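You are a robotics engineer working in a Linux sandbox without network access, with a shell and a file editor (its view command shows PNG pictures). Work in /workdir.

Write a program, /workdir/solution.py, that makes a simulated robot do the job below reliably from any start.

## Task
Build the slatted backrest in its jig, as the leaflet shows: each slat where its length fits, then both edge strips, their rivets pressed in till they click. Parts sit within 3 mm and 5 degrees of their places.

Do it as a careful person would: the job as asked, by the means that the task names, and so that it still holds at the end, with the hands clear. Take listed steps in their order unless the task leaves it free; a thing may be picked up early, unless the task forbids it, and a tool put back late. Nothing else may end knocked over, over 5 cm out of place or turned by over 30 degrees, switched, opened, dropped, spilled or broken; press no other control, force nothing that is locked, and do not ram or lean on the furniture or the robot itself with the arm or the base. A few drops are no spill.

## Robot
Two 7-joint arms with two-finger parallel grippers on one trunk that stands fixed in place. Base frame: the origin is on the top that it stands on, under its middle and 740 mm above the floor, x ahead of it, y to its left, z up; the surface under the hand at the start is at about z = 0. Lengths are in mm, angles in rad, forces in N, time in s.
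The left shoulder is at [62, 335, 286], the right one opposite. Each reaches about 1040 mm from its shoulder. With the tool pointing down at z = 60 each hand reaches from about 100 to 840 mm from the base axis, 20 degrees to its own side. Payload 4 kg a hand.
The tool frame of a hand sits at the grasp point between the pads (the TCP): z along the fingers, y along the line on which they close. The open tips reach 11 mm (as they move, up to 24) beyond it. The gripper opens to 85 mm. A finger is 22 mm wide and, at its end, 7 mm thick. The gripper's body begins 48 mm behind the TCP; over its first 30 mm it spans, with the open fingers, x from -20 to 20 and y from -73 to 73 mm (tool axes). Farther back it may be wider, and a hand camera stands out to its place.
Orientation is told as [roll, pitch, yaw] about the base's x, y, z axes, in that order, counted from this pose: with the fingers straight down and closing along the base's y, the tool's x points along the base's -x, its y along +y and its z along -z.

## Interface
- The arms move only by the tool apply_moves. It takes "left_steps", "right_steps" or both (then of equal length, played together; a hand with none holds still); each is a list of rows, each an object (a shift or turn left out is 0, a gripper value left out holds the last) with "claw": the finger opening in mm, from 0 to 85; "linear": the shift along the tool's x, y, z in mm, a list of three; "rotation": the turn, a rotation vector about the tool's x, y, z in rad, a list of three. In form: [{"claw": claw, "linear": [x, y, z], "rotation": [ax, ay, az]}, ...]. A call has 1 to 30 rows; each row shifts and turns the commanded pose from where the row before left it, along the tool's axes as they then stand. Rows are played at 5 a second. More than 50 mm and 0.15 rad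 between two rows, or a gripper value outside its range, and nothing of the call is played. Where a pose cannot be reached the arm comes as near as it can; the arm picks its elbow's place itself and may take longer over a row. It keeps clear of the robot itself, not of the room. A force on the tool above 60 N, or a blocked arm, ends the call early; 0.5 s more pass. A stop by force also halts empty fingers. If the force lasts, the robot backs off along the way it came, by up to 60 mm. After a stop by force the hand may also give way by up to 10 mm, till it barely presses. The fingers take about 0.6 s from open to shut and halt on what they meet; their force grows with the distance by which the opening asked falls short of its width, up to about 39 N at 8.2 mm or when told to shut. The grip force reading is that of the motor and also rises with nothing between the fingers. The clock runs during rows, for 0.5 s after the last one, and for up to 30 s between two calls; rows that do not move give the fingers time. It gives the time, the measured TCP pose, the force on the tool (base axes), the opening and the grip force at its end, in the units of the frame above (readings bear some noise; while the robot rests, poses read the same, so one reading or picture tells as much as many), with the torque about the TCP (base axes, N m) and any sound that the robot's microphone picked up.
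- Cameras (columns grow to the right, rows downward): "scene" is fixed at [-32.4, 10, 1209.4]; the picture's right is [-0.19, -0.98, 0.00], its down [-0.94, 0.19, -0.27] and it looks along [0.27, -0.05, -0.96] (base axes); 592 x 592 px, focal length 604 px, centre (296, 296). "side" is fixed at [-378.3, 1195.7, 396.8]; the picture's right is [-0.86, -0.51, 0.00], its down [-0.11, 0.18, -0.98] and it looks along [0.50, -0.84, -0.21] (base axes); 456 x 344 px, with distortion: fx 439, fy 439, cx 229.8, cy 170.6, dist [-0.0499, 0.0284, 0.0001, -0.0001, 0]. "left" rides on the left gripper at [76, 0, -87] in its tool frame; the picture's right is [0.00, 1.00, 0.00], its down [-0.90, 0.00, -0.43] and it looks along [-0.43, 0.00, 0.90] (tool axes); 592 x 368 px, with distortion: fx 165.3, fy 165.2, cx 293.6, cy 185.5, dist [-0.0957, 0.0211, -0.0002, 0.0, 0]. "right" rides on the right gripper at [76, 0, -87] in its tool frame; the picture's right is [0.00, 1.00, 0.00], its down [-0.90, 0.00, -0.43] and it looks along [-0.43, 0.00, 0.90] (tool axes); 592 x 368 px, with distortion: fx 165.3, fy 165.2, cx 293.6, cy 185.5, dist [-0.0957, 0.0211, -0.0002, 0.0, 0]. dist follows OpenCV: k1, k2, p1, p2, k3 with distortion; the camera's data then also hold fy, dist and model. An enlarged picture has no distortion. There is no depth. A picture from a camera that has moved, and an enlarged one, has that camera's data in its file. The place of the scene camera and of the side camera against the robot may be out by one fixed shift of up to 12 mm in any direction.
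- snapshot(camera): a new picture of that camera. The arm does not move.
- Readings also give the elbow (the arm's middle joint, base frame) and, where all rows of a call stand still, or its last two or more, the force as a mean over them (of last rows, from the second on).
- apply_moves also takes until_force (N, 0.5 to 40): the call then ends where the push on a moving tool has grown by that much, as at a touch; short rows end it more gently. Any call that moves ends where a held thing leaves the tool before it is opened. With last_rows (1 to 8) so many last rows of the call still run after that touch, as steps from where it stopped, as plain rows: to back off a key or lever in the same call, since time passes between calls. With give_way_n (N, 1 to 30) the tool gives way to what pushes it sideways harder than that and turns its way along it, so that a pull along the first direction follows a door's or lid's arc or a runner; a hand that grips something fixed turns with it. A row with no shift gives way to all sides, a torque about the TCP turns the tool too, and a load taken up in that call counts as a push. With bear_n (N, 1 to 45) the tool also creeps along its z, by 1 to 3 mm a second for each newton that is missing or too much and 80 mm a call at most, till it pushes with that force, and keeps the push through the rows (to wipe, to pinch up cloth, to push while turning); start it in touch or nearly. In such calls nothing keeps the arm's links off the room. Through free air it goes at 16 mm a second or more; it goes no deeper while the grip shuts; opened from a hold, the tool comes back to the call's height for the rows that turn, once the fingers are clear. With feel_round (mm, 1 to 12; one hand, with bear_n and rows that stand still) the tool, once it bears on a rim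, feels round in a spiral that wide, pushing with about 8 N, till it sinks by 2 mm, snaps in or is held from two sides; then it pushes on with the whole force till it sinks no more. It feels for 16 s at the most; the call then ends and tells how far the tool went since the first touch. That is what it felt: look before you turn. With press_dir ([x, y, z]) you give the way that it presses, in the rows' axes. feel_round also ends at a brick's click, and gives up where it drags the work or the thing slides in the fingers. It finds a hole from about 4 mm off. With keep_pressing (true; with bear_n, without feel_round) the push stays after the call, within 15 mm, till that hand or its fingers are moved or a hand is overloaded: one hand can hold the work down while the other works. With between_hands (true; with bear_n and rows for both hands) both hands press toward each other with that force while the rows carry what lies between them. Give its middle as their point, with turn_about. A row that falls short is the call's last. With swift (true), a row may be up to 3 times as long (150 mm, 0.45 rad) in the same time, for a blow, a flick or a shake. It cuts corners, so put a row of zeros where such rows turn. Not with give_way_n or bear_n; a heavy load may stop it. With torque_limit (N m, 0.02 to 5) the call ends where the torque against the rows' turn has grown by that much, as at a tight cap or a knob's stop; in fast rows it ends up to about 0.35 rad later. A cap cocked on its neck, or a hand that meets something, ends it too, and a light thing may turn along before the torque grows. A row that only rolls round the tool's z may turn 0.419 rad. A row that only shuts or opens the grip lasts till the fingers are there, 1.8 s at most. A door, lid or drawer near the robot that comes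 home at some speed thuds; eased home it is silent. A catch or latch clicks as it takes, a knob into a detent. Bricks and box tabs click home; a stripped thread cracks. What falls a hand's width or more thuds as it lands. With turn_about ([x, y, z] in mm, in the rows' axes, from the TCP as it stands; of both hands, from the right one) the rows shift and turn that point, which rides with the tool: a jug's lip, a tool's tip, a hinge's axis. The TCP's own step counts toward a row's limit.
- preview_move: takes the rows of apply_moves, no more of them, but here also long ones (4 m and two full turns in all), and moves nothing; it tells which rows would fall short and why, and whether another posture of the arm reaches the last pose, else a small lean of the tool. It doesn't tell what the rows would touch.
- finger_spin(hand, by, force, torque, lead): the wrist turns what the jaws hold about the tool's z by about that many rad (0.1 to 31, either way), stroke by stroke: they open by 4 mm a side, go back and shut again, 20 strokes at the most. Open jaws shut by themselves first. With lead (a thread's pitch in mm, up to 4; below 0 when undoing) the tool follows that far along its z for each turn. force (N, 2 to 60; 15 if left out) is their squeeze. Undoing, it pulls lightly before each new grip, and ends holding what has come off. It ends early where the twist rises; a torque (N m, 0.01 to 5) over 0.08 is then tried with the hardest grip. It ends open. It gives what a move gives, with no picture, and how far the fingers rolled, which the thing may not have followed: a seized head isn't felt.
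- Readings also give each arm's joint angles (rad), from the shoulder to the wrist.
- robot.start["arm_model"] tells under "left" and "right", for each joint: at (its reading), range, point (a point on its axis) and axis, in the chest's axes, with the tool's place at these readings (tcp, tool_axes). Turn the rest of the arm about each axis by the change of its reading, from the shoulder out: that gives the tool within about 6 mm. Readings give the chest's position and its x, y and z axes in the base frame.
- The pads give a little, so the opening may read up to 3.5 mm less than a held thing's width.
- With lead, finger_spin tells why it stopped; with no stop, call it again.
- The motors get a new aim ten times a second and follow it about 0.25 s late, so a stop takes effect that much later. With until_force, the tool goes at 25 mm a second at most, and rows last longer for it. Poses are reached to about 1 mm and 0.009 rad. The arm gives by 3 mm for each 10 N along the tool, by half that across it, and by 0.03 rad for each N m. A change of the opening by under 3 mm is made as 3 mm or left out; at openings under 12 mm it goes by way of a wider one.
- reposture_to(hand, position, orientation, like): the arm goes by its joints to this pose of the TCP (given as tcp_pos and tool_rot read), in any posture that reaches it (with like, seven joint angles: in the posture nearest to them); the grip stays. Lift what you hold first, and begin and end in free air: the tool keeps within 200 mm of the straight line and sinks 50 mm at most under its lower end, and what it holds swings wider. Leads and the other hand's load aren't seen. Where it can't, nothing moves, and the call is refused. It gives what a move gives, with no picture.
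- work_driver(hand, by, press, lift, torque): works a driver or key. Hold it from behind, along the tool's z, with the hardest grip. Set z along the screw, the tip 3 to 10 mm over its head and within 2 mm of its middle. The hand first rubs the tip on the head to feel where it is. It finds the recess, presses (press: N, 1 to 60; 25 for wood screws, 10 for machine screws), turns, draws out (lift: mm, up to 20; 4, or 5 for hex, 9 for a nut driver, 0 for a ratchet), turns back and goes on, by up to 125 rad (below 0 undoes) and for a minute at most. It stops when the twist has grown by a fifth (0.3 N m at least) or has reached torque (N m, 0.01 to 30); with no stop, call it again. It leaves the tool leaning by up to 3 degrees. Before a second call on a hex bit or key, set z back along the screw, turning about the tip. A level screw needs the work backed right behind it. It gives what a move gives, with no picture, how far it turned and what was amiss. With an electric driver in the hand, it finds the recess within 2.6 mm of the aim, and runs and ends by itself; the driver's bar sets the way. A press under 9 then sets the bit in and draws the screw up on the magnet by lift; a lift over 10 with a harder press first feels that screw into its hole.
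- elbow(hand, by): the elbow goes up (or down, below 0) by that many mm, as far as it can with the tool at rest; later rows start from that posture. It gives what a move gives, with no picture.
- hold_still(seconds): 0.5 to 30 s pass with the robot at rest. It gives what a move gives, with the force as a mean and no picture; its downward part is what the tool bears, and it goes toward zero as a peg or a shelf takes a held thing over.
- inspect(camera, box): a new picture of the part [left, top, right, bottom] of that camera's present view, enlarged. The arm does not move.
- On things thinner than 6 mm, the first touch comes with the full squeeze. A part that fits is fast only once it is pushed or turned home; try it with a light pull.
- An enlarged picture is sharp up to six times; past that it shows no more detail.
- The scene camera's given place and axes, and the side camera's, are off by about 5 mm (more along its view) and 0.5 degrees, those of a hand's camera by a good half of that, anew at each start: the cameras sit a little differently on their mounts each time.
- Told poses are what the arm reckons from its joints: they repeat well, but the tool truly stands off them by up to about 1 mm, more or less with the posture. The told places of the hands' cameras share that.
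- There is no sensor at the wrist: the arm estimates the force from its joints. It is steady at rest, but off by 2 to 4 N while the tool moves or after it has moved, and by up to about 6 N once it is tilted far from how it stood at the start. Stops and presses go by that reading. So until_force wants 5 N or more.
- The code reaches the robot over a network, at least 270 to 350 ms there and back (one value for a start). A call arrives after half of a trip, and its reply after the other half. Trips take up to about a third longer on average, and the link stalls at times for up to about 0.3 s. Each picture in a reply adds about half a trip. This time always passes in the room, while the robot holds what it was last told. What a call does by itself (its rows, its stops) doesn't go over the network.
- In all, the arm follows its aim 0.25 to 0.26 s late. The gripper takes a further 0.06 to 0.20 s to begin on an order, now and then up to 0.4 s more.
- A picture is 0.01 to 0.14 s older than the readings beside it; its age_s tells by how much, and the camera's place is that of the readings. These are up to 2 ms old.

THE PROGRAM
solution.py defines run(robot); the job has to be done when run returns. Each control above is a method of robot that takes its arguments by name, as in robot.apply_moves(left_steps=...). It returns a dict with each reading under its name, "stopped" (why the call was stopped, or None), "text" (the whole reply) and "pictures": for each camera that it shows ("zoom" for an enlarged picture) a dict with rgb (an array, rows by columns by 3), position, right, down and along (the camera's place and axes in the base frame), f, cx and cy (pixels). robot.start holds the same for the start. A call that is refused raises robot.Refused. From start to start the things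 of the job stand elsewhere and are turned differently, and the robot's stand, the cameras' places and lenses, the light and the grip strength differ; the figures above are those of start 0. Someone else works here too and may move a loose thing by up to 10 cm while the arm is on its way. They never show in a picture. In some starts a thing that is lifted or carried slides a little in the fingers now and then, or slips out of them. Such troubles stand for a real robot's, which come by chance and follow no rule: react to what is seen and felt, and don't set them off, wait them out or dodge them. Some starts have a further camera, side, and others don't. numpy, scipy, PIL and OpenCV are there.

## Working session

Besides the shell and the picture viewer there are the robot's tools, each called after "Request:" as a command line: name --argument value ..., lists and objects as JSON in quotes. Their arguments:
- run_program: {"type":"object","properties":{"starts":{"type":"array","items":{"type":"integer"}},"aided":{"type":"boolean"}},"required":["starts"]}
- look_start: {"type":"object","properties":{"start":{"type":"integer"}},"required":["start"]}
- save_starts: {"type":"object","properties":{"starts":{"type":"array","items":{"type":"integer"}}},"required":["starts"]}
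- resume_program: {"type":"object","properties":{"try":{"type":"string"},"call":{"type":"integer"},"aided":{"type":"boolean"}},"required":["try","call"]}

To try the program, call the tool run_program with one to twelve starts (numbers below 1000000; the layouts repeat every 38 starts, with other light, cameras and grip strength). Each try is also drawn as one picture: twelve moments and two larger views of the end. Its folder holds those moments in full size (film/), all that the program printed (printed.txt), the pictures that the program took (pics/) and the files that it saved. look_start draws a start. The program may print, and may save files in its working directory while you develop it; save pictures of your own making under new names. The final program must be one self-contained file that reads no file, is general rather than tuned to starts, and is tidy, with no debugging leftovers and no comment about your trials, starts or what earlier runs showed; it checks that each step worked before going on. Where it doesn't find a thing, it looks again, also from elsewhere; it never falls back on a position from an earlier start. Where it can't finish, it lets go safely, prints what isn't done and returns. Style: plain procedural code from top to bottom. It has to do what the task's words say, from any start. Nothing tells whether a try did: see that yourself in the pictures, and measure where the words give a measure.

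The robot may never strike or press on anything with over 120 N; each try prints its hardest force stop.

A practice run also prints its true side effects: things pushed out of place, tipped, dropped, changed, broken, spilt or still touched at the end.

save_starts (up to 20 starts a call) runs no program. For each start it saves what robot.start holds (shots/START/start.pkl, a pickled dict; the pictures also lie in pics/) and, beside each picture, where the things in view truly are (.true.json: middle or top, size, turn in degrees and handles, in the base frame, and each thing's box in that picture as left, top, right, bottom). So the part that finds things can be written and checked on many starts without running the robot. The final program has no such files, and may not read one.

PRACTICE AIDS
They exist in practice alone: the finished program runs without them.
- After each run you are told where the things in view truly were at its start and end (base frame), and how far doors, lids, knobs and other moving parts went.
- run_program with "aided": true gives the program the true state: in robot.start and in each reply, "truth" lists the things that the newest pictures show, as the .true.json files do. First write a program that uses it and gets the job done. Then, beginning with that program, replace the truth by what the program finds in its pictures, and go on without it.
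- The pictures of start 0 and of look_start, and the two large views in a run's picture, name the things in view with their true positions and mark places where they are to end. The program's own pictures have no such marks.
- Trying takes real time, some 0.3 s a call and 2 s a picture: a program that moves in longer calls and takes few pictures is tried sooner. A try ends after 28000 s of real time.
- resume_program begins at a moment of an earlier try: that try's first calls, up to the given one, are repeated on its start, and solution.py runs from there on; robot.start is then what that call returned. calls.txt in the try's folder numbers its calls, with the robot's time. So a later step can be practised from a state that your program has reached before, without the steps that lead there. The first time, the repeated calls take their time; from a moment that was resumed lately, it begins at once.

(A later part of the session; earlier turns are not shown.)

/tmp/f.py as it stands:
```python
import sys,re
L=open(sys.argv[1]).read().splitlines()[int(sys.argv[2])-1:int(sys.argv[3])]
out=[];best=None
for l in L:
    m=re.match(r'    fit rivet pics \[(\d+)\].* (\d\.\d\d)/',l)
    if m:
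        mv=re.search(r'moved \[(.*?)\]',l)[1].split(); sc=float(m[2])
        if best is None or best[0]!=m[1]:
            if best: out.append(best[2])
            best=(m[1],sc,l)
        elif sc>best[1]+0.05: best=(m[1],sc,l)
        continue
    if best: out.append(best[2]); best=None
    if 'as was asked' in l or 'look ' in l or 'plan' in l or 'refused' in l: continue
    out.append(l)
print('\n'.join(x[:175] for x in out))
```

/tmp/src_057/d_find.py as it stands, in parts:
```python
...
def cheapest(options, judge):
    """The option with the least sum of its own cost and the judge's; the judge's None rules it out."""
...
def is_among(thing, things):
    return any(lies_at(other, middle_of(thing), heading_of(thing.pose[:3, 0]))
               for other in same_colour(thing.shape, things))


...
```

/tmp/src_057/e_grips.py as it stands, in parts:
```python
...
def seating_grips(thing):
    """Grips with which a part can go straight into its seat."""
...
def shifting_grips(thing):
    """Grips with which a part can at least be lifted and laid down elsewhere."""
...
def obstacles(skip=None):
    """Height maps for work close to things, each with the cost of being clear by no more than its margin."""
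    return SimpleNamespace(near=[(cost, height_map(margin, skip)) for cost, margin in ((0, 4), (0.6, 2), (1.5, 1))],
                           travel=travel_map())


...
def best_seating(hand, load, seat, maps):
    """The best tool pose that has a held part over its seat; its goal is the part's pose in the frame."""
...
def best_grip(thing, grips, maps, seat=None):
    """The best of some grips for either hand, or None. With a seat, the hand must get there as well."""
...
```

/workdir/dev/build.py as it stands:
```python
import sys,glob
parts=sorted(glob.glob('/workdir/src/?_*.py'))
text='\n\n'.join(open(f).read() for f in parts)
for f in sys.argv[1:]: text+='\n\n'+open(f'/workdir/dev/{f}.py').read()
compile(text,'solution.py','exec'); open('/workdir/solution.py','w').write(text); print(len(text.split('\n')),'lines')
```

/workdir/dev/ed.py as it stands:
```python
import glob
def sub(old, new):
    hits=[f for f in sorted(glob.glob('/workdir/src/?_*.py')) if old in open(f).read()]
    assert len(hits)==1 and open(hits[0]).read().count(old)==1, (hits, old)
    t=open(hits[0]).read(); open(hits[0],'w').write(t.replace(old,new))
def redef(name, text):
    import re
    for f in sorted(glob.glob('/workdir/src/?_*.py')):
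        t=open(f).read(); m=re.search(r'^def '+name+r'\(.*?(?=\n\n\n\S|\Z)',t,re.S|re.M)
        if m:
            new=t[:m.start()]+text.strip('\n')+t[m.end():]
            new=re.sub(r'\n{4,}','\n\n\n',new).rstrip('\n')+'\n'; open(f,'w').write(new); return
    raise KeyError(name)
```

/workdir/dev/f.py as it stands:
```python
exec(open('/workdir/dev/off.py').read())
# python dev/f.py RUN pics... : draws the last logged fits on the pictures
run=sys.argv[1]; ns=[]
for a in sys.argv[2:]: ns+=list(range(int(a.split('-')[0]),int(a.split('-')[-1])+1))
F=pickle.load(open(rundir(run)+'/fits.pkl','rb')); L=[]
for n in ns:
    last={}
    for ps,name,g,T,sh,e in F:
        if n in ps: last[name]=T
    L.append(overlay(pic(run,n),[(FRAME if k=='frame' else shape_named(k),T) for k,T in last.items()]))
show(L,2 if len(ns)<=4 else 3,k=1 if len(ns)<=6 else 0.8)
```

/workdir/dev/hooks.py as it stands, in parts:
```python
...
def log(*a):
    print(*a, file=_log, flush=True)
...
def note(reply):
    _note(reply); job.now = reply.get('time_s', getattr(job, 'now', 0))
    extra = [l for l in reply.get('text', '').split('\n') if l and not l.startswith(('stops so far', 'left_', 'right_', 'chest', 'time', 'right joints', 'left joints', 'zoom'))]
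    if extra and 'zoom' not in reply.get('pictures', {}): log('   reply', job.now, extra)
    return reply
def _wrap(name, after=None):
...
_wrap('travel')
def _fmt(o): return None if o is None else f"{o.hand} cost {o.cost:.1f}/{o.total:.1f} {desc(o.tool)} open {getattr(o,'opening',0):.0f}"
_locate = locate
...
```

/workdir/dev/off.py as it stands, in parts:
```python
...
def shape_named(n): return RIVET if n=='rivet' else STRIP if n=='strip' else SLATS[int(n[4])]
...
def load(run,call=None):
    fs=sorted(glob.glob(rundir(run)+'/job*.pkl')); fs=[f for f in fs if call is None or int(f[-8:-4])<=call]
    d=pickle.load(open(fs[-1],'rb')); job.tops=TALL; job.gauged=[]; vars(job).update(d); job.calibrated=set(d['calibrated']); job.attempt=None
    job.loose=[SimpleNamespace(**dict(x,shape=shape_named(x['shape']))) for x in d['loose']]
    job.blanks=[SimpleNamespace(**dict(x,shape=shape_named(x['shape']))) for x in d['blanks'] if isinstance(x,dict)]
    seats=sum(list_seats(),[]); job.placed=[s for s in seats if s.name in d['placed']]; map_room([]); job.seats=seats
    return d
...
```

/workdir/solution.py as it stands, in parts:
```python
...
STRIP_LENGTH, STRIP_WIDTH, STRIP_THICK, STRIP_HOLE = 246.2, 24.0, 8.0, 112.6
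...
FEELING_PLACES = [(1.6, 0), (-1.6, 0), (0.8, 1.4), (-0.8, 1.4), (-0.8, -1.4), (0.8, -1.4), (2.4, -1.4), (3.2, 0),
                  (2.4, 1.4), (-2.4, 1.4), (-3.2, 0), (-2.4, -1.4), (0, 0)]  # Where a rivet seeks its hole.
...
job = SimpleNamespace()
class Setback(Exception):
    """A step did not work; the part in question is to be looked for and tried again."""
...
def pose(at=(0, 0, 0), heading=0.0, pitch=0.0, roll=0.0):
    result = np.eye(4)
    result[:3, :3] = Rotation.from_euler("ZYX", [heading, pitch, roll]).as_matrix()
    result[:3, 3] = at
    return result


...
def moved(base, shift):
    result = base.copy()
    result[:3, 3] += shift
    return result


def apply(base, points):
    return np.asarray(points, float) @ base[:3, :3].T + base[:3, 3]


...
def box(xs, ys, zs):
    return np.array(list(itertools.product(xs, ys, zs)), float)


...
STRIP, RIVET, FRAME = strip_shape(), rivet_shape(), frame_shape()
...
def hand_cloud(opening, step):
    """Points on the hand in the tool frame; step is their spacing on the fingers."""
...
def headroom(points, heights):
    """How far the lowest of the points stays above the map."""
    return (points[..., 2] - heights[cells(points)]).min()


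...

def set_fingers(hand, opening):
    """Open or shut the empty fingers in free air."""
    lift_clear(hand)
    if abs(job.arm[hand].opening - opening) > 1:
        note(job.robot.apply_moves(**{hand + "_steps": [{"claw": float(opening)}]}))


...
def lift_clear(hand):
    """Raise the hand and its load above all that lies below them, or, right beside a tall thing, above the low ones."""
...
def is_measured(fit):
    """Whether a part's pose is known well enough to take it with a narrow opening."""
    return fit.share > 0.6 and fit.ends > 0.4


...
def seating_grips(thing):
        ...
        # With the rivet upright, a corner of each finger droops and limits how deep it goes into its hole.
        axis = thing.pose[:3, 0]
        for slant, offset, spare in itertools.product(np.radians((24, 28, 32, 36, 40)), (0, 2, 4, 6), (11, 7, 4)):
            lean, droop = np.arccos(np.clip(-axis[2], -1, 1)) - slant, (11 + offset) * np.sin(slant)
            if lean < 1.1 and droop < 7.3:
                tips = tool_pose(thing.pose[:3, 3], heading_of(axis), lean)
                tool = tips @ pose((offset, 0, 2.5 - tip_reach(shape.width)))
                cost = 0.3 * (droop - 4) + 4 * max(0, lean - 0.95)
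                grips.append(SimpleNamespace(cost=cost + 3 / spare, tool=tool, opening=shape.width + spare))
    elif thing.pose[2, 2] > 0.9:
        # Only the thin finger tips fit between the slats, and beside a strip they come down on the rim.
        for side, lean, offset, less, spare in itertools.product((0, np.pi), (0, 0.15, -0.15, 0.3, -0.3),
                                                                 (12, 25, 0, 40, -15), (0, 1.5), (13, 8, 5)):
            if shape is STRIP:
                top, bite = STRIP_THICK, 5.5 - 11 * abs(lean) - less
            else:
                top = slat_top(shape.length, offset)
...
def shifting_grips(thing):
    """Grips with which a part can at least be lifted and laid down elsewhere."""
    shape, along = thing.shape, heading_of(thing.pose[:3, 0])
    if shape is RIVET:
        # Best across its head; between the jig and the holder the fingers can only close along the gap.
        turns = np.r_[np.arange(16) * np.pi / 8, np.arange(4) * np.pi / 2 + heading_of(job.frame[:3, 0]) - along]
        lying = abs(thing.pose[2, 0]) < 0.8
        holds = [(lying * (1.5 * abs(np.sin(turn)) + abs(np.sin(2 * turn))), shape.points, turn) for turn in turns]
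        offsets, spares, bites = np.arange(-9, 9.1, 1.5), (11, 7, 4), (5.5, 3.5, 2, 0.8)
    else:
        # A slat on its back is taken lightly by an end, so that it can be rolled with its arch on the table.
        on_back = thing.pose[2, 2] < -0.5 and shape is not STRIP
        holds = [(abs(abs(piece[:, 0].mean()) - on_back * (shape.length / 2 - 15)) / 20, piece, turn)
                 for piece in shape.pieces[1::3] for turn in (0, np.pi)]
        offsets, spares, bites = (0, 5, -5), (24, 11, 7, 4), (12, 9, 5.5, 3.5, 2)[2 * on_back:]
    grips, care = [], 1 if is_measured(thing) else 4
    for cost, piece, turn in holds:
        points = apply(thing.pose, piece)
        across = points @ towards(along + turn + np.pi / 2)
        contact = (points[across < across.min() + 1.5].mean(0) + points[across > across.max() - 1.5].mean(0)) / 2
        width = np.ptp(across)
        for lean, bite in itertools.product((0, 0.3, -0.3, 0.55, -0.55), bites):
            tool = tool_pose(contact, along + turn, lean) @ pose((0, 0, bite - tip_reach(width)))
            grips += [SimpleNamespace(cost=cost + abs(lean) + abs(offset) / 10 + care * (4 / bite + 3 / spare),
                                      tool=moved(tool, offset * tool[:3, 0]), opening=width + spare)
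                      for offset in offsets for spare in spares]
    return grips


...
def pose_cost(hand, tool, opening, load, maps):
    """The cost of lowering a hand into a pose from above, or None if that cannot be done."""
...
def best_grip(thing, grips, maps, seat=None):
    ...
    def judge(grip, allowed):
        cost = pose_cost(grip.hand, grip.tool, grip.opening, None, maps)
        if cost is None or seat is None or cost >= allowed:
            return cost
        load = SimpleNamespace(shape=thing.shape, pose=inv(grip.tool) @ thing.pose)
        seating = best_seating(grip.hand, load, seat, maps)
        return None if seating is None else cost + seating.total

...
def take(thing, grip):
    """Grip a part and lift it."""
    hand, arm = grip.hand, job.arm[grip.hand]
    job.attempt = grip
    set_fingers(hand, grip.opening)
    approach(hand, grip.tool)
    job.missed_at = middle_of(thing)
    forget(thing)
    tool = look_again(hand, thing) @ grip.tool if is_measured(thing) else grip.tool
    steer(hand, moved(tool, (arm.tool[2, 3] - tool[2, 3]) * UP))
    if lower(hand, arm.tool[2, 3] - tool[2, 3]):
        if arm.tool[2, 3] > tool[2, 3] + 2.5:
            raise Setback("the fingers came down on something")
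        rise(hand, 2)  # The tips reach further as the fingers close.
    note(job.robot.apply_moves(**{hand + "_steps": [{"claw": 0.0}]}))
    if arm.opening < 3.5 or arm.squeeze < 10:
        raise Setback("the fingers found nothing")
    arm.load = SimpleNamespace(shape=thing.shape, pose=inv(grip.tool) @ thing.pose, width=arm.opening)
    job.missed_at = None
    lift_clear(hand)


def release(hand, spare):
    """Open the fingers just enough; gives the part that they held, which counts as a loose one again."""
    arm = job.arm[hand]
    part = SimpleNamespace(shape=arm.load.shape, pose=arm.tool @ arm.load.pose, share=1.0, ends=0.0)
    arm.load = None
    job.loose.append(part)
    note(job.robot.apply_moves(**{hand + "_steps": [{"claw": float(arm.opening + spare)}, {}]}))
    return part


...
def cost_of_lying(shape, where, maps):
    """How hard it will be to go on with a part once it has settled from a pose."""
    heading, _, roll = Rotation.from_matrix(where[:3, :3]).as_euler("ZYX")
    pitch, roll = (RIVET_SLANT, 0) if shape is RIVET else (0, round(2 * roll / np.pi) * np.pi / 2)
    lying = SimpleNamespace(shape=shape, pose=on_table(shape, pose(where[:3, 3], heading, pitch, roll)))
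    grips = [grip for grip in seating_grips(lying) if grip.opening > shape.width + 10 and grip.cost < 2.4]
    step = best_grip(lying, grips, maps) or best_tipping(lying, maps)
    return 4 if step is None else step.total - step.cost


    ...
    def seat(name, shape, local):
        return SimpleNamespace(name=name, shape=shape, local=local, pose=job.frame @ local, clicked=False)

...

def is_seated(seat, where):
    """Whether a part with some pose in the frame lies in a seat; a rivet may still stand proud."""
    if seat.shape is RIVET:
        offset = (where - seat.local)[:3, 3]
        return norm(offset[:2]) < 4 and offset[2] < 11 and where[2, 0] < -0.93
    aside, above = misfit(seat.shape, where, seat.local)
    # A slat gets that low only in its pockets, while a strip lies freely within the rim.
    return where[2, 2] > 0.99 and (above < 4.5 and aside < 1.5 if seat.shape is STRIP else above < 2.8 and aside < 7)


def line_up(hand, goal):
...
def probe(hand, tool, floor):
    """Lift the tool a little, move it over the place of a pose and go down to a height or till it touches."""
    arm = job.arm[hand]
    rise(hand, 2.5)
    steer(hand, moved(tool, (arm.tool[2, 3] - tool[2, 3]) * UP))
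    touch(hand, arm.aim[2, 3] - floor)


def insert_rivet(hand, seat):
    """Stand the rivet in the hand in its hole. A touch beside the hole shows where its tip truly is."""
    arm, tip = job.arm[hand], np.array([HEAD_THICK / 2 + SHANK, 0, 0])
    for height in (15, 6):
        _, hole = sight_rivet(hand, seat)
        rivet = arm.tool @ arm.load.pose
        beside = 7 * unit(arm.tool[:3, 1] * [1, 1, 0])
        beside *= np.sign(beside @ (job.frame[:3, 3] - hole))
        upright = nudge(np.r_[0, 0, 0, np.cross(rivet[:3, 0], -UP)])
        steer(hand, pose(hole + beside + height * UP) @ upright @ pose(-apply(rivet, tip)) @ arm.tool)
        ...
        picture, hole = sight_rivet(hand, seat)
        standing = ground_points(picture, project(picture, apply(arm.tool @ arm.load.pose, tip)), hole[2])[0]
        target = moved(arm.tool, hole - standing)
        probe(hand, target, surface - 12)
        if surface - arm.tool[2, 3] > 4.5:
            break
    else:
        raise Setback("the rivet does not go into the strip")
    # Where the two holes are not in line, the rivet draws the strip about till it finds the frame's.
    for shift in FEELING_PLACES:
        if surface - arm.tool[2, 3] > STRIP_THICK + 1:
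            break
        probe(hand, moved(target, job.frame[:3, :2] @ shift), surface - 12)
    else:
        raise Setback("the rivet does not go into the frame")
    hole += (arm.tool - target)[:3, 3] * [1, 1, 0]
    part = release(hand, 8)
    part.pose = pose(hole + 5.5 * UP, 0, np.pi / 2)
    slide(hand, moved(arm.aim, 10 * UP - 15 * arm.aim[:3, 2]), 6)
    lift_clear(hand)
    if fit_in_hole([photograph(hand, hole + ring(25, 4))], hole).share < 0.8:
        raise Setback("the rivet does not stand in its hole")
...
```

```bash
cd /workdir; sed -n 484,594p src/d_find.py; sed -n 191,212p src/d_find.py; grep -h "^took" runs/05[047]_start*/log.txt runs/046_*/log.txt | awk '{print $2, $(NF-3)}' | sed 's/slat[0-9]/slat/' | sort | awk '{k=$1" "int($2*2)/2; c[k]++} END{for(k in c) print k, c[k]}' | sort -k1,1 -k2,2n
```

```text
def fit_in_hole(pictures, hole):
    """The best fit of a rivet that stands in a strip's hole, at any depth."""
    return max((locate(pictures, RIVET, pose(hole + height * UP, 0, np.pi / 2), (2, 1.2, 1.2, 1e-6, 0.12, 0.12), 4)
                for height in (5.5, 8.5, 11.5)), key=lambda fit: fit.share)


def fit_rivet(pictures, thing, heights):
    """The pose of a rivet that lies near its known place, on the table or on whatever else is there."""
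    def merit(fit):
        return fit.share * (headroom(fit.pose[:3, 3], heights) > 0)

    spread = (2, 2, 2, 1e-6, 0.15, 0.15)
    fits = [locate(pictures, RIVET, thing.pose, spread, 4)]
    fits += [fit_in_hole(pictures, hole) for hole in apply(job.frame, HOLES + STRIP_THICK * UP)
             if norm((hole - thing.pose[:3, 3])[:2]) < 15]
    for picture, pitches in itertools.product(pictures, ((RIVET_SLANT, -0.05), (0.65, -0.65), (1.0, -1.0))):
        for guess in rivet_guesses(picture, middle_of(thing), pitches):
            lowest, ray = apply(guess, RIVET.points)[:, 2].min(), guess[:3, 3] - inv(view_of(picture))[:3, 3]
            for level in np.unique(np.round(heights[cells(guess[:3, 3] + ring(4, 6))] / 3) * 3):
                fits.append(locate(pictures, RIVET, moved(guess, ray * (level - lowest) / ray[2]), spread, 3))
        fit = max(fits, key=merit)
        if fit.share > 0.85:
            break
    else:
        fit = max(fit, locate_near(pictures, RIVET, fit.pose, spread), key=merit)
    if apply(fit.pose, RIVET.points)[:, 2].min() < 3.5:
        height = on_table(RIVET, fit.pose)[2, 3]
        fit.pose[:3, 3] = ground_points(pictures[0], project(pictures[0], fit.pose[:3, 3]), height)[0]
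    return fit


def greyness(picture, thing):
    mask = silhouette(picture, thing.shape.pieces, thing.pose)
    return (mask * np.maximum(picture.colours["grey"], picture.colours["dark"])).sum() / max(mask.sum(), 1)


def examine_rivet(thing, others):
    pictures = look_twice(middle_of(thing) + ring(22, 4), 190)
    fit = fit_rivet(pictures, thing, heights_with(others))
    return fit if fit.share > 0.7 and greyness(pictures[0], fit) > 0.45 else None


def is_measured(fit):
    """Whether a part's pose is known well enough to take it with a narrow opening."""
    return fit.share > 0.6 and fit.ends > 0.4


def examine_bar(thing, others):
    """Fit a bar to pictures from above and from both its sides. If its outline is not clear, a rough pose has to do."""
    points, across = apply(thing.pose, thing.shape.points), towards(heading_of(thing.pose[:3, 0]) + np.pi / 2)
    pictures = []
    for side in (0, 0.45, -0.45):
        pictures.append(look(points, 270, [pictures[0].hand] if pictures else job.calibrated,
                             lambda tool, eye: 12 * abs((eye - middle_of(thing)) @ across / 270 - side),
                             (points[::8, None] + ring(35, 4)).reshape(-1, 3)))
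    if norm((middle_of(thing) - job.frame[:3, 3])[:2]) < 150:
        sight_frame(pictures, job.placed + [thing])
    fit = fit_bar(pictures, thing.shape, [thing.pose], others + job.placed)
    if is_sure(fit):
        return fit
    rough = hunt(pictures, thing.shape, others)
    fit = max(fit, fit_bar(pictures, thing.shape, [guess.pose for guess in rough], others + job.placed), key=quality)
    # The pictures may disagree by too much for the short ends to show in all; the one from above tells them best.
    hidden_by = same_colour(fit.shape, others + job.placed)
    fit.ends = max(fit.ends, locate(pictures[:1], fit.shape, fit.pose, (2, 1, 2, 0.01, 0.01, 0.01), 2, hidden_by).ends)
    return fit if is_measured(fit) or fit.share > 0.78 else rough[0] if rough[0].score > 0.35 else None


def examine(thing):
    """Measure from close by how a part lies, and which slat it is."""
    forget(thing)
    fit = (examine_rivet if thing.shape is RIVET else examine_bar)(thing, list(filter(is_sure, job.loose)))
    if fit is None:
        if thing.share > 0.5:
            job.missed_at = middle_of(thing)
        job.blanks.append(thing)
        raise Setback("the part does not lie where it was seen")
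    job.loose = [other for other in job.loose if not is_among(other, [fit])] + [fit]
    return fit


def search(shape):
    """The loose parts that may be of a shape. If none is known, look where one was missed, then everywhere.

    Things that have already been examined in vain are passed over, till nothing else is left.
    """
    def candidates():
        return [thing for thing in job.loose
                if (thing.shape is shape or thing.shape.colour == shape.colour and not is_sure(thing))
                and (is_sure(thing) or not is_among(thing, job.blanks))]

    def look_through(pictures):
        find_parts(pictures)
        if pictures and shape is not RIVET and not candidates():
            job.loose += [thing for thing in hunt(pictures, shape, job.loose + job.blanks)[:1] if thing.score > 0.25]

    if job.missed_at is not None:
        near, job.missed_at = job.missed_at * [1, 1, 0], None
        with contextlib.suppress(Setback):
            look_through(look_twice(near + ring(30, 4), 400, ring(130 + shape.points[:, 0].max(), 8) + near))
    for x, height in ((330, 427), (220, 380), (440, 427)):
        if not candidates():
            look_through(scan_table(x, height))
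            map_room([])
        if not candidates() and x == 220:
            job.blanks = []
    if not candidates():
        raise Setback("the part is nowhere to be seen")
    return candidates()
def sight_frame(pictures, hidden_by):
    """Measure the frame anew within its play in the jig. Shadows look like its lips, so several places are tried."""
    jig, fits = job.jig[pictures[0].hand], []
    shifts = sorted(1.3 * box(range(-2, 3), range(-2, 3), [0]), key=norm)[:21]
    for guess in [job.frame] + [moved(jig, shift) for shift in shifts]:
        fit = locate(pictures, FRAME, guess, (1, 1, 0.5, 0.002, 0.002, 0.004), 1.2, hidden_by)
        if norm(fit.pose[:2, 3] - jig[:2, 3]) < 4 and fit.share > 0.5:
            fits.append(fit)
            if fit.share > 0.88 and fit.hits >= max(other.hits for other in fits):
                break
    if not fits:
        return job.frame
    fit = max(fits, key=lambda fit: fit.hits * fit.share * np.exp(-sum(norm(fit.pose[:2, 3] - known[:2, 3]) ** 2
                                                                       for known in (jig, job.frame)) / 32))
    job.frame = pose([*fit.pose[:2, 3], job.frame[2, 3]], heading_of(fit.pose[:3, 0]))
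    for seat in job.placed:
        seat.pose = job.frame @ seat.local
    return fit.pose


# --------------------------------------------------------------------------------- the loose parts

rivet 5.5 3
rivet 6 1
rivet 8 1
rivet 13.5 3
rivet 14 153
rivet 14.5 248
rivet 15 9
rivet 15.5 8
rivet 16 1
rivet 23.5 6
rivet 24 19
rivet 24.5 5
rivet 26 1
slat 7.5 1
slat 19.5 80
slat 20 273
slat 21 1
strip 23 6
strip 23.5 119
```

```bash
cd /workdir; grep -n "^took strip" runs/057_start238/log.txt; grep -h "^took" runs/05[047]_start*/log.txt runs/046_*/log.txt runs/047_*/log.txt | awk '{print $2, $(NF-3), $(NF-5)}' | sed 's/slat[0-9]/slat/' | awk '($1=="rivet" && ($2<13.5||$2>15.2)) || ($1=="slat" && ($2<19.4||$2>20.4)) || ($1=="strip" && ($2<23.2||$2>24.0))' | sort -k1,1 -k2,2n | tr '\n' ';'; echo; diff -r src /tmp/src_057 && echo same
```

```text
302:took strip right cost 1.0/1.3 [ 266.56 -436.7    28.14   -0.31    8.59  180.  ] open 37 width 23.6 37.8 t 514.0
359:took strip left cost 1.4/1.9 [249.58 454.61  28.14  -3.55   8.59 180.  ] open 29 width 23.6 38.0 t 626.4
442:took strip left cost 0.2/0.2 [ 378.77 -140.6    65.3    10.18   -1.17  177.48] open 37 width 23.6 39.0 t 758.2
585:took strip right cost 0.2/0.2 [352.52 239.72  26.76 179.67   0.   180.  ] open 37 width 23.6 38.4 t 915.5
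715:took strip right cost 0.2/1.0 [ 442.76 -311.69   26.76 -150.05    0.    180.  ] open 37 width 23.6 38.8 t 1043.4
814:took strip left cost 1.0/2.2 [ 374.15 -329.66   28.14 -179.97    8.59 -180.  ] open 37 width 23.6 38.9 t 1210.7
906:took strip right cost 1.6/1.6 [340.62 239.75  26.76   0.03   0.   180.  ] open 37 width 23.6 38.8 t 1401.6
1060:took strip right cost 1.6/2.6 [ 502.18 -282.85   26.76 -150.05    0.   -180.  ] open 37 width 23.6 38.7 t 1571.6
rivet 5.9 28;rivet 5.9 32;rivet 5.9 32;rivet 6.0 32;rivet 6.1 32;rivet 6.1 32;rivet 6.7 35;rivet 8.0 35;rivet 15.5 24;rivet 15.5 27;rivet 15.6 24;rivet 15.6 28;rivet 15.6 28;rivet 15.6 28;rivet 15.6 28;rivet 15.6 28;rivet 15.6 30;rivet 15.7 28;rivet 15.7 28;rivet 16.0 28;rivet 23.6 35;rivet 23.9 35;rivet 23.9 35;rivet 23.9 35;rivet 23.9 35;rivet 23.9 35;rivet 23.9 35;rivet 23.9 35;rivet 24.0 31;rivet 24.0 35;rivet 24.0 35;rivet 24.0 35;rivet 24.0 35;rivet 24.0 35;rivet 24.0 35;rivet 24.0 35;rivet 24.0 35;rivet 24.0 35;rivet 24.1 35;rivet 24.1 35;rivet 24.1 35;rivet 24.1 35;rivet 24.3 31;rivet 24.4 35;rivet 24.4 35;rivet 24.4 35;rivet 24.4 35;rivet 24.4 35;rivet 24.4 35;rivet 24.4 35;rivet 24.4 35;rivet 24.4 35;rivet 24.5 35;rivet 24.5 35;rivet 24.5 35;rivet 24.5 35;rivet 24.5 35;rivet 26.0 35;slat 7.4 20;slat 7.5 32;slat 7.5 35;slat 7.6 33;slat 21.2 45;
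same
```

```bash
cd /workdir; python /tmp/f.py runs/057_start238/log.txt 395 470 2>/dev/null | cut -c1-190 | head -80; awk '$2>745 && $2<762' runs/057_start238/calls.txt | cut -c1-260
```

```text
  part rivet [205.24  -9.29   6.95 165.39   0.     0.  ] 0.45 0.0
  part rivet [341.63  86.06  38.82 143.22   0.     0.  ] 0.35 0.0
  part rivet [313.81  89.16  38.82 170.31   0.     0.  ] 0.35 0.0
  part rivet [289.23  88.24  39.19 119.49   0.     0.  ] 0.35 0.0
  part rivet [ 404.73 -517.29    6.95   54.16    0.      0.  ] 0.5 0.0
  part rivet [117.56 -61.86   6.95 135.1    0.     0.  ] 0.5 0.0
  part rivet [498.09  61.83  31.86  88.43   0.     0.  ] 0.42 0.0
  part rivet [483.3   68.23  32.24 175.84   0.     0.  ] 0.39 0.0
  part rivet [452.61  68.11  38.82 160.01   0.     0.  ] 0.35 0.0
  part rivet [286.22   4.25  51.38  90.94   0.     0.  ] 0.35 0.0
  part rivet [425.26  73.38  38.82 159.21   0.     0.  ] 0.35 0.0
  part rivet [398.61  78.04  38.2  160.62   0.     0.  ] 0.35 0.0
  part rivet [287.35  30.88  49.57  85.04   0.     0.  ] 0.35 0.0
  part rivet [373.41  80.89  38.2  150.06   0.     0.  ] 0.35 0.0
  part rivet [259.64 106.64  32.24 166.22   0.     0.  ] 0.34 0.0
   frame [360.34 -14.4   24.39  -0.16   0.06  -0.03] 0.5
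examined strip [ 357.77 -139.87   24.43    9.27    0.04   -2.51] 0.94/0.79 cpu 1.2
   misfit [2.29 0.23] [-2.26 -0.1   0.14 -0.23  0.04 -2.51]
    fit strip pics [150, 151] [ 360.49 -139.85   25.01    9.23    0.07   -2.28] moved [ 2.69 -0.44  0.56 -0.04  0.03  0.23] 0.92/1.00
    fit strip pics [150, 151] [ 358.66 -140.33   26.65    9.23    0.18   -2.07] moved [ 2.12 -0.25  1.63  0.01  0.11  0.21] 0.78/0.00
    fit strip pics [150, 151] [ 365.46 -139.18   26.89    9.3     0.33   -2.14] moved [ 1.01 -0.22  1.88  0.08  0.26  0.14] 0.79/0.00
    fit strip pics [150, 151] [ 353.3  -141.19   26.87    9.27    0.24   -2.13] moved [ 0.69 -0.25  1.84  0.05  0.17  0.15] 0.75/0.00
    fit strip pics [150, 151] [ 369.78 -138.51   26.84    9.28    0.33   -2.13] moved [ 1.38 -0.24  1.84  0.06  0.26  0.15] 0.80/0.00
   reply 711.5 ['stopped in row 2 (left hand): the held thing left the tool; the commanded pose is now the measured one']
!! take Setback: the part slipped out of the fingers pic 152 t 711.5
!!!! strip 1 the part slipped out of the fingers pic 152 t 711.5
== strip 1 pic 152 call 440 t 712.6
  part strip [ 369.26 -142.93   38.72   10.17   -1.24   -0.76] 0.97 1.0
  part rivet [ 449.38 -151.49   27.24   12.56    0.      0.  ] 0.42 0.0
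  part rivet [ 252.1  -186.73   27.24   12.18    0.      0.  ] 0.39 0.0
  part rivet [ 225.91 -188.5    27.24   24.64    0.      0.  ] 0.38 0.0
  part rivet [207.83 -11.84  16.04 144.48   0.     0.  ] 0.43 0.0
  part rivet [391.9   80.4   37.2  177.15   0.     0.  ] 0.35 0.0
  part rivet [ 407.37 -516.15    6.95   67.07    0.      0.  ] 0.5 0.0
  part rivet [117.56 -61.86   6.95 135.1    0.     0.  ] 0.5 0.0
   frame [358.62 -14.42  24.8   -0.3    0.02  -0.05] 1.1
examined strip [ 367.7  -143.77   38.62   10.18   -1.17   -2.52] 0.87/0.78 cpu 2.1
   misfit [10.09 16.85] [ 8.9  -5.88 14.34  0.82 -1.17 -2.52]
    fit strip pics [157, 158] [ 370.07 -142.79   38.66   10.09   -1.03   -2.31] moved [ 2.51  0.55  0.   -0.08  0.15  0.2 ] 0.94/1.00
took strip left cost 0.2/0.2 [ 378.77 -140.6    65.3    10.18   -1.17  177.48] open 37 width 23.6 39.0 t 758.2
    fit strip pics [159, 160] [ 358.74 -138.58   42.13    9.57    0.73    0.  ] moved [ 0.68  0.53 -1.75 -0.04  0.5   0.  ] 0.99/1.00
   frame [358.62 -14.42  24.29  -0.3    0.     0.  ] 0.8
   misfit [ 1.27 19.41] [ 0.9   0.7  17.84  0.2   0.73  0.  ]
    fit strip pics [161, 162] [ 357.8  -139.93   37.65    9.56    0.54   -0.23] moved [-0.4  -0.09  0.01 -0.12  0.27 -0.  ] 0.98/0.00
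    fit strip pics [161, 162] [ 353.75 -140.61   37.69    9.56    0.55   -0.23] moved [-0.11 -0.   -0.    0.    0.01 -0.  ] 0.70/0.00
    fit strip pics [161, 162] [ 362.02 -139.22   37.56    9.56    0.56   -0.23] moved [ 0.27 -0.   -0.05 -0.    0.02  0.  ] 0.70/0.12
    fit strip pics [161, 162] [ 349.73 -141.3    37.68    9.55    0.61   -0.23] moved [-0.19 -0.01 -0.06 -0.01  0.07  0.  ] 0.75/0.00
    fit strip pics [161, 162] [ 365.74 -138.6    37.52    9.56    0.5    -0.23] moved [ 0.04 -0.01 -0.06  0.   -0.04  0.  ] 0.62/0.12
   frame [358.62 -14.42  24.29  -0.3    0.     0.  ] 0.8
   misfit [ 0.92 14.53] [-0.25 -0.47 13.37  0.19  0.54 -0.23]
   touch True [ 369.  -137.7   65.6] [-2.1  1.7  1.2]
    fit strip pics [163, 164] [ 358.44 -139.13   37.47    9.42    0.61   -0.23] moved [ 0.62  0.02  0.26 -0.01  0.75 -0.  ] 0.99/0.00
    fit strip pics [163, 164] [ 354.45 -139.79   37.49    9.42    0.67   -0.23] moved [-0.04 -0.   -0.02 -0.    0.06  0.  ] 0.74/0.00
    fit strip pics [163, 164] [ 362.99 -138.37   37.41    9.42    0.66   -0.23] moved [ 0.61  0.   -0.02  0.    0.06  0.  ] 0.69/0.00
    fit strip pics [163, 164] [ 350.07 -140.52   37.51    9.42    0.68   -0.23] moved [-0.49 -0.   -0.05 -0.01  0.07  0.  ] 0.73/0.00
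    fit strip pics [163, 164] [ 366.21 -137.84   37.17    9.43    0.56   -0.23] moved [-0.12 -0.   -0.22  0.   -0.05 -0.  ] 0.70/0.20
   frame [358.62 -14.42  24.29  -0.3    0.     0.  ] 0.8
   misfit [ 0.5  14.49] [ 0.52  0.21 13.19  0.06  0.61 -0.23]
    fit strip pics [165, 166] [ 358.49 -138.91   41.18    9.45    0.24    0.  ] moved [-0.14  0.1  -0.42  0.02  0.09 -0.  ] 1.00/0.00
    fit strip pics [165, 166] [ 355.14 -139.47   41.18    9.45    0.27    0.  ] moved [ 0.6  -0.   -0.01 -0.    0.02 -0.  ] 0.78/0.00
    fit strip pics [165, 166] [ 362.08 -138.31   41.12    9.45    0.33    0.  ] moved [-0.36 -0.   -0.04 -0.    0.09 -0.  ] 0.76/0.28
    fit strip pics [165, 166] [ 350.45 -140.25   41.11    9.44    0.35    0.  ] moved [-0.15 -0.   -0.1  -0.01  0.1  -0.  ] 0.73/0.00
    fit strip pics [165, 166] [ 366.36 -137.61   40.98    9.45    0.26    0.  ] moved [-0.02 -0.01 -0.16 -0.    0.01  0.  ] 0.66/0.16
   frame [358.62 -14.42  24.29  -0.3    0.     0.  ] 0.7
   misfit [ 0.7  17.41] [ 0.6   0.42 16.89  0.09  0.24  0.  ]
453 746.3 s reposture_to
454 751.6 s reposture_to
455 752.0 s inspect
456 752.6 s inspect
457 753.9 s apply_moves
458 755.6 s apply_moves
459 757.0 s apply_moves
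460 758.2 s apply_moves
461 759.6 s reposture_to
462 760.0 s inspect
463 760.5 s inspect
```

```bash
cd /workdir; awk '$2>700 && $2<714' runs/057_start238/calls.txt | cut -c1-260; ls runs/057_start238 | grep -v '^p[0-9]' | head -60; sed -n 1,40p runs/057_start238/printed.txt | cut -c1-200
```

```text
431 700.6 s inspect
432 702.0 s apply_moves
433 703.1 s apply_moves
434 704.2 s apply_moves
435 705.3 s apply_moves
436 706.4 s apply_moves
437 707.9 s apply_moves
438 709.7 s apply_moves
439 711.5 s apply_moves
440 712.6 s apply_moves
calls.txt
film
film.png
fits.pkl
job0036.pkl
job0066.pkl
job0101.pkl
job0131.pkl
job0166.pkl
job0200.pkl
job0230.pkl
job0319.pkl
job0351.pkl
job0377.pkl
job0415.pkl
job0440.pkl
job0546.pkl
job0638.pkl
job0751.pkl
job0891.pkl
job1025.pkl
job1129.pkl
log.txt
pics
printed.txt
room.png
solution.py
state008.pkl
state016.pkl
state026.pkl
state036.pkl
state046.pkl
state056.pkl
state066.pkl
state076.pkl
state112.pkl
state122.pkl
state129.pkl
state145.pkl
state147.pkl
state152.pkl
state154.pkl
state191.pkl
state193.pkl
state226.pkl
state228.pkl
state270.pkl
state272.pkl
state314.pkl
state316.pkl
state357.pkl
state359.pkl
state395.pkl
The backrest is not finished (). Not done: strip 1, rivet 1, rivet 2, rivet 3, rivet 4.
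events strip 1: slipped; strip 1: does not go into its seat; strip 1: does not go into its seat; strip 1: does not go into its seat; strip 1: does not go into its seat; strip 1: does not go into its s
```

```bash
cd /workdir; sed -n 1,15p src/d_find.py; sed -n 55,60p src/d_find.py; cat dev/off.py; grep -n "misfit\|FEELING" src/*.py dev/hooks.py
```

```text
# ---------------------------------------------------------------------------------- looking round

def cheapest(options, judge):
    """The option with the least sum of its own cost and the judge's; the judge's None rules it out."""
    best, least = None, np.inf
    for option in sorted(options, key=lambda option: option.cost):
        if option.cost >= least:
            break
        extra = judge(option, least - option.cost)
        if extra is not None and option.cost + extra < least:
            best = option
            best.total = least = option.cost + extra
    return best


def setbacks_at(hand, tool):
    """A cost for poses like those at which something went wrong before."""
    return sum(2.5 for old in job.setbacks if old.hand == hand and norm(old.tool[:3, 3] - tool[:3, 3]) < 30
               and norm(old.tool[:3, :3] - tool[:3, :3]) < 0.5)


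import pickle,sys,glob
for f in sorted(glob.glob('/workdir/src/?_*.py')): exec(compile(open(f).read(),f,'exec'))
np.set_printoptions(precision=2,suppress=True,linewidth=170)
job.mount={h:np.eye(4) for h in HANDS}; job.table_tone={}; job.calibrated=set()
def rundir(run): return (glob.glob(f'/workdir/runs/{run}')+glob.glob(f'/workdir/runs/{run}*'))[0]
def pic(run,n):
    p=pickle.load(open(f'{rundir(run)}/p{n:03d}.pkl','rb')); p['rgb']=cv2.imdecode(p['png'],1)[...,::-1]; h=p['hand']
    job.mount[h]=p['mount']; job.table_tone[h]=p['tone']
    (job.calibrated.add if p['cal'] else job.calibrated.discard)(h)
    r=develop(h,p,p['tool'],p['opening']); r.n=n; return r
def overlay(pic,items=(),hand=False):
    im=(255*(pic.rgb/255.)**0.7).astype(np.uint8).copy()
    if hand: cv2.drawContours(im,cv2.findContours(pic.open.copy(),cv2.RETR_LIST,cv2.CHAIN_APPROX_NONE)[0],-1,(255,255,0),1)
    for sh,T in items:
        _,uv,n,lip=visible_edges(pic,sh,view_of(pic)@T,pic.open)
        for (u,v),l in zip(uv,lip): cv2.circle(im,(int(u*16),int(v*16)),10,(255,0,255) if l else (255,0,0),-1,cv2.LINE_AA,4)
    cv2.putText(im,str(getattr(pic,'n','')),(4,18),0,0.6,(255,255,0),2)
    return im
def classes(pic):
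    c=pic.colours; return np.clip(sum(c[k][...,None]*np.array(v) for k,v in dict(table=(0,140,0),wood=(200,130,30),strip=(0,200,255),slat=(255,255,255),dark=(120,0,120)).items()),0,255).astype(np.uint8)
def show(L,n=3,name='a',k=1.0):
    H=max(x.shape[0] for x in L); W=max(x.shape[1] for x in L)
    L=[np.pad(x,((0,H-x.shape[0]),(0,W-x.shape[1]),(0,0))) for x in L]; n=min(n,len(L)); L=L+[L[0]*0]*(-len(L)%n)
    im=np.vstack([np.hstack(L[i:i+n]) for i in range(0,len(L),n)])
    if k!=1: im=cv2.resize(im,None,fx=k,fy=k,interpolation=cv2.INTER_AREA)
    cv2.imwrite(f'/workdir/view/{name}.png',im[...,::-1])
def desc(T): return np.r_[T[:3,3],np.degrees(Rotation.from_matrix(T[:3,:3]).as_euler('ZYX'))]
import re,json
def shape_named(n): return RIVET if n=='rivet' else STRIP if n=='strip' else SLATS[int(n[4])]
def name_of(sh): return 'rivet' if sh is RIVET else 'strip' if sh is STRIP else f'slat{[s is sh for s in SLATS].index(True)}'
def state(run,n=None):
    fs=sorted(glob.glob(rundir(run)+'/state*.pkl')); fs=[f for f in fs if n is None or int(f[-7:-4])<=n]
    d=pickle.load(open(fs[-1],'rb'))
    vars(job).update(table=d['table'],stands=d['stands'],frame=d['frame'],mount=d['mount'],table_tone=d['tone'],camera=d['camera'],calibrated=set(d['calibrated']),
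        loose=[SimpleNamespace(shape=shape_named(a),pose=b) for a,b in d['loose']],placed=[SimpleNamespace(shape=shape_named(a),pose=b) for a,b in d['placed']],setbacks=[],missed_at=None,parking=False)
    map_room([]); return d
def pics(run,ns,keep=True):
    m,c=dict(job.mount),set(job.calibrated); P=[pic(run,n) for n in ns]
    if keep: job.mount,job.calibrated=m,c
    return P
def survey_ns(run):
    t=open(rundir(run)+'/log.txt').read(); t=t[:t.index('  part')]; return [int(x) for x in re.findall(r'pic (\d+)',t)]
def truth(s):
    T={}
    for f in sorted(glob.glob(f'/workdir/shots/{s%38}/pics/*.true.json')):
        for t in json.load(open(f))['things']:
            if 'centre' in t: T[(t['name'],tuple(np.round(t['centre'])))]=t
    return list(T.values())
def load(run,call=None):
    fs=sorted(glob.glob(rundir(run)+'/job*.pkl')); fs=[f for f in fs if call is None or int(f[-8:-4])<=call]
    d=pickle.load(open(fs[-1],'rb')); job.tops=TALL; job.gauged=[]; vars(job).update(d); job.calibrated=set(d['calibrated']); job.attempt=None
    job.loose=[SimpleNamespace(**dict(x,shape=shape_named(x['shape']))) for x in d['loose']]
    job.blanks=[SimpleNamespace(**dict(x,shape=shape_named(x['shape']))) for x in d['blanks'] if isinstance(x,dict)]
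    seats=sum(list_seats(),[]); job.placed=[s for s in seats if s.name in d['placed']]; map_room([]); job.seats=seats
    return d
def jigs(run):
    job.jig={}
    for h,v in re.findall(r'calibrated (\w+) .*frame \[(.*)\]',open(rundir(run)+'/log.txt').read()):
        v=np.array(v.split(),float); job.jig[h]=pose(v[:3],*np.radians(v[3:]))
def load_pic(run,n):
    fs=[f for f in sorted(glob.glob(rundir(run)+'/job*.pkl'))]; best=None
    for f in fs:
        if pickle.load(open(f,'rb'))['n']<=n: best=f
    d=load(run,int(best[-8:-4])); jigs(run); return d
src/a_base.py:30:FEELING_PLACES = [(1.6, 0), (-1.6, 0), (0.8, 1.4), (-0.8, 1.4), (-0.8, -1.4), (0.8, -1.4), (2.4, -1.4), (3.2, 0),
src/f_seats.py:33:def misfit(shape, where, goal):
src/f_seats.py:45:    aside, above = misfit(seat.shape, where, seat.local)
src/f_seats.py:56:    return misfit(arm.load.shape, inv(frame) @ bar, goal)[0], height
src/f_seats.py:145:    for shift in FEELING_PLACES:
src/z_run.py:96:        aside, above = misfit(seat.shape, inv(frame) @ fit.pose, seat.local)
dev/hooks.py:67:_wrap('misfit', lambda r, t, sh, a, b: log('   misfit', np.array(r), desc(inv(b) @ a)))
```

```bash
cd /workdir; cat > /tmp/e1.py <<'EOF'
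exec(open('/workdir/dev/ed.py').read())
sub('''FEELING_PLACES = [(1.6, 0), (-1.6, 0), (0.8, 1.4), (-0.8, 1.4), (-0.8, -1.4), (0.8, -1.4), (2.4, -1.4), (3.2, 0),
                  (2.4, 1.4), (-2.4, 1.4), (-3.2, 0), (-2.4, -1.4), (0, 0)]  # Where a rivet seeks its hole.
''', '')
sub('''    # Where the two holes are not in line, the rivet draws the strip about till it finds the frame's.
    for shift in FEELING_PLACES:
        if surface - arm.tool[2, 3] > STRIP_THICK + 1:
            break
        probe(hand, moved(target, job.frame[:3, :2] @ shift), surface - 12)
''', '''    # Where the two holes are not in line, the rivet draws the strip about till it finds the frame's.
    for shift in feeling_places((seat.pose[:3, 3] - hole) * [1, 1, 0]):
        if surface - arm.tool[2, 3] > STRIP_THICK + 1:
            break
        probe(hand, moved(target, shift), surface - 12)
''')
sub('''def insert_rivet(hand, seat):
''', '''def feeling_places(expected):
    """Shifts on a fine grid near an expected one and near none, the likelier first; the last one is to stop at."""
    grid = box(range(-7, 8), range(-7, 8), [0]) @ [[1.6, 0, 0], [0.8, 1.4, 0], [0, 0, 0]]
    shifts = sorted(grid, key=lambda shift: norm(shift - expected) + 0.7 * norm(shift))
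    return [shift for shift in shifts[:21] if shift.any()] + shifts[:1]


def insert_rivet(hand, seat):
''')
redef('misfit', '''
def misfit(shape, where, goal):
    """How far a bar's ends lie from those of its goal, at the most: along it, beside it and above it."""
    ends = box((-shape.length / 2, shape.length / 2), [0], [0])
    errors = apply(inv(goal) @ where, ends) - ends[::int(np.sign(where[:3, 0] @ goal[:3, 0]) or 1)]
    return *abs(errors[:, :2]).max(0), errors[:, 2].max()
''')
redef('is_seated', '''
def is_seated(seat, where):
    """Whether a part with some pose in the frame lies in a seat; a rivet may still stand proud."""
    if seat.shape is RIVET:
        offset = (where - seat.local)[:3, 3]
        return norm(offset[:2]) < 4 and offset[2] < 6 and where[2, 0] < -0.93
    # A slat gets that low only in its pockets. A strip lies freely within the rim till its rivets draw it home.
    limits = (3.5, 1.5, 4.5) if seat.shape is STRIP else (7, 7, 2.8)
    return where[2, 2] > 0.99 and np.less(misfit(seat.shape, where, seat.local), limits).all()
''')
sub("return misfit(arm.load.shape, inv(frame) @ bar, goal)[0], height", "return max(misfit(arm.load.shape, inv(frame) @ bar, goal)[:2]), height")
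sub('''        aside, above = misfit(seat.shape, inv(frame) @ fit.pose, seat.local)
        if fit.share < 0.5 or aside > 2.5 or above > 4:
''', '''        along, aside, above = misfit(seat.shape, inv(frame) @ fit.pose, seat.local)
        if fit.share < 0.5 or along > 4 or aside > 2.5 or above > 4:
''')
sub("grips.append(SimpleNamespace(cost=cost + 3 / spare, tool=tool, opening=shape.width + spare))",
    "grips.append(SimpleNamespace(cost=cost + 3 / spare, tool=tool, width=shape.width, spare=spare))")
sub('''                                             opening=shape.width + spare))''', '''                                             width=shape.width, spare=spare))''')
sub("tool=moved(tool, offset * tool[:3, 0]), opening=width + spare)", "tool=moved(tool, offset * tool[:3, 0]), width=width, spare=spare)")
sub('''        cost = pose_cost(grip.hand, grip.tool, grip.opening, None, maps)
        if cost is None or seat is None or cost >= allowed:
            return cost
''', '''        cost = pose_cost(grip.hand, grip.tool, grip.width + grip.spare, None, maps)
        if cost is None or headroom(apply(grip.tool, hand_cloud(round(grip.width), 2)), maps.near[-1][1]) < 0:
            return None
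        if seat is None or cost >= allowed:
            return cost
''')
sub("    set_fingers(hand, grip.opening)\n", "    set_fingers(hand, grip.width + grip.spare)\n")
sub('''        raise Setback("the fingers found nothing")
''', '''        raise Setback("the fingers found nothing")
    if is_measured(thing) and arm.opening > grip.width + 1.5:
        move_fingers(hand, grip.width + grip.spare, rest=1)
        raise Setback("the fingers hold more than the part")
''')
sub('''    note(job.robot.apply_moves(**{hand + "_steps": [{"claw": 0.0}]}))
''', '''    move_fingers(hand, 0)
''')
sub('''    note(job.robot.apply_moves(**{hand + "_steps": [{"claw": float(arm.opening + spare)}, {}]}))
''', '''    move_fingers(hand, arm.opening + spare, rest=1)
''')
sub('''def set_fingers(hand, opening):
    """Open or shut the empty fingers in free air."""
    lift_clear(hand)
    if abs(job.arm[hand].opening - opening) > 1:
        note(job.robot.apply_moves(**{hand + "_steps": [{"claw": float(opening)}]}))
''', '''def move_fingers(hand, opening, rest=0):
    note(job.robot.apply_moves(**{hand + "_steps": [{"claw": float(opening)}] + [{}] * rest}))


def set_fingers(hand, opening):
    """Open or shut the empty fingers in free air."""
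    lift_clear(hand)
    if abs(job.arm[hand].opening - opening) > 1:
        move_fingers(hand, opening)
''')
sub("if grip.opening > shape.width + 10 and grip.cost < 2.4]", "if grip.spare > 10 and grip.cost < 2.4]")
EOF
python /tmp/e1.py; grep -n "grip.opening\|'opening'" src/*.py dev/hooks.py; sed -i "s/open {getattr(o,'opening',0):.0f}/open {getattr(o,'width',0):.1f}+{getattr(o,'spare',0):.0f}/" dev/hooks.py
cat >> dev/hooks.py <<'EOF'
_wrap('move_fingers', lambda r, t, h, o, rest=0: o == 0 and job.arm[h].opening > 1 and log('   closed', job.arm[h].opening))
_wrap('feeling_places', lambda r, t, e: log('   expected', e))
EOF
python dev/build.py; python dev/unused.py; awk 'length>120' solution.py
```

```text
dev/hooks.py:46:def _fmt(o): return None if o is None else f"{o.hand} cost {o.cost:.1f}/{o.total:.1f} {desc(o.tool)} open {getattr(o,'opening',0):.0f}"
2143 lines
unused global run
121
```

```bash
cd /workdir; cat > /tmp/cmp.py <<'EOF'
exec(open('/workdir/dev/off.py').read())
import time,random
_hr=headroom
def best_old(thing,grips,maps,seat=None):
    def judge(grip, allowed):
        cost = pose_cost(grip.hand, grip.tool, grip.width+grip.spare, None, maps)
        if cost is None or seat is None or cost >= allowed: return cost
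        load = SimpleNamespace(shape=thing.shape, pose=inv(grip.tool) @ thing.pose)
        seating = best_seating(grip.hand, load, seat, maps)
        return None if seating is None else cost + seating.total
    return cheapest([SimpleNamespace(hand=hand, **vars(grip)) for grip in grips for hand in job.calibrated], judge)
part=int(sys.argv[1]); cases=[]
for d in sorted(glob.glob('/workdir/runs/0[45][0-9]_start*')):
    run=d.split('/')[-1]
    if run[:3] not in('046','047','050','054','057'): continue
    call=None; ex=None
    for l in open(d+'/log.txt'):
        m=re.match(r'== (\w+ \d) pic \d+ call (\d+)',l)
        if m: call=int(m.group(2)); seat=m.group(1); ex=None
        m=re.match(r'examined (\w+) \[(.*)\] (\S+)/(\S+)',l)
        if m and call: cases.append((run,call,seat,m.group(1),np.array(m.group(2).split(),float),float(m.group(3)),float(m.group(4))))
print(len(cases)); random.seed(1); random.shuffle(cases); t0=time.time(); n=0
for run,call,seat,nm,v,share,ends in cases[part::2]:
    if time.time()-t0>520: break
    try: load(run,call)
    except Exception as e: continue
    job.calibrated=list(job.calibrated); job.setbacks=[]
    th=SimpleNamespace(shape=shape_named(nm),pose=pose(v[:3],*np.radians(v[3:])),share=share,ends=ends)
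    job.loose=[x for x in job.loose if not is_among(x,[th])]
    maps=obstacles(); s=[x for x in job.seats if x.name==seat][0]
    if s.shape is not th.shape or is_seated(s,inv(job.frame)@th.pose): continue
    kind='seat'; g=seating_grips(th); a=best_old(th,g,maps,s)
    if a is None or a.total>6: kind='shift'; s=None; g=shifting_grips(th); a=best_old(th,g,maps)
    if a is None: continue
    n+=1
    room=headroom(apply(a.tool,hand_cloud(round(a.width),2)),maps.near[-1][1])
    if room<0:
        b=best_grip(th,g,maps,s); print(run,call,nm,v[:3],kind,'room %.1f'%room,'old %.2f'%a.total,'new',b and round(b.total,2),flush=True)
print('n',n)
EOF
export OMP_NUM_THREADS=1; (python /tmp/cmp.py 0 > /tmp/c0.txt 2>&1 & python /tmp/cmp.py 1 > /tmp/c1.txt 2>&1; wait); cat /tmp/c0.txt /tmp/c1.txt | cut -c1-150
```

```text
697
047_start130 326 strip [360.38 111.3   24.79] shift room -4.1 old 6.95 new None
054_start211 342 rivet [ 388.12 -263.65    7.96] shift room -8.7 old 3.35 new 3.85
046_start66 406 rivet [ 228.06 -247.28    8.3 ] shift room -11.6 old 3.10 new 3.7
057_start229 767 rivet [438.91 211.13   8.3 ] seat room -8.2 old 1.74 new None
057_start229 165 slat3 [354.01  53.36  36.01] shift room -0.4 old 1.11 new 1.11
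n 331
697
050_start171 356 rivet [ 444.51 -236.31    7.92] shift room -8.9 old 2.50 new 2.96
054_start165 487 strip [300.9  326.72   0.3 ] shift room -1.3 old 4.93 new 5.32
050_start172 385 strip [361.34 108.22  24.13] shift room -4.7 old 6.95 new None
050_start174 344 strip [360.72 109.56  24.01] shift room -4.8 old 7.55 new None
057_start232 309 strip [ 360.26 -138.82   23.8 ] shift room -3.5 old 7.96 new None
047_start117 87 slat1 [398.88 -30.11  36.38] shift room -0.9 old 3.67 new 3.67
054_start159 281 strip [ 360.15 -139.05   24.3 ] shift room -4.3 old 7.55 new None
047_start141 282 slat5 [ 530.72 -805.     10.76] shift room -21.9 old 3.43 new None
057_start234 49 slat0 [473.9  -82.48  10.38] shift room -0.1 old 1.25 new 1.67
057_start238 415 strip [ 357.77 -139.87   24.43] shift room -1.2 old 7.72 new None
n 334
```

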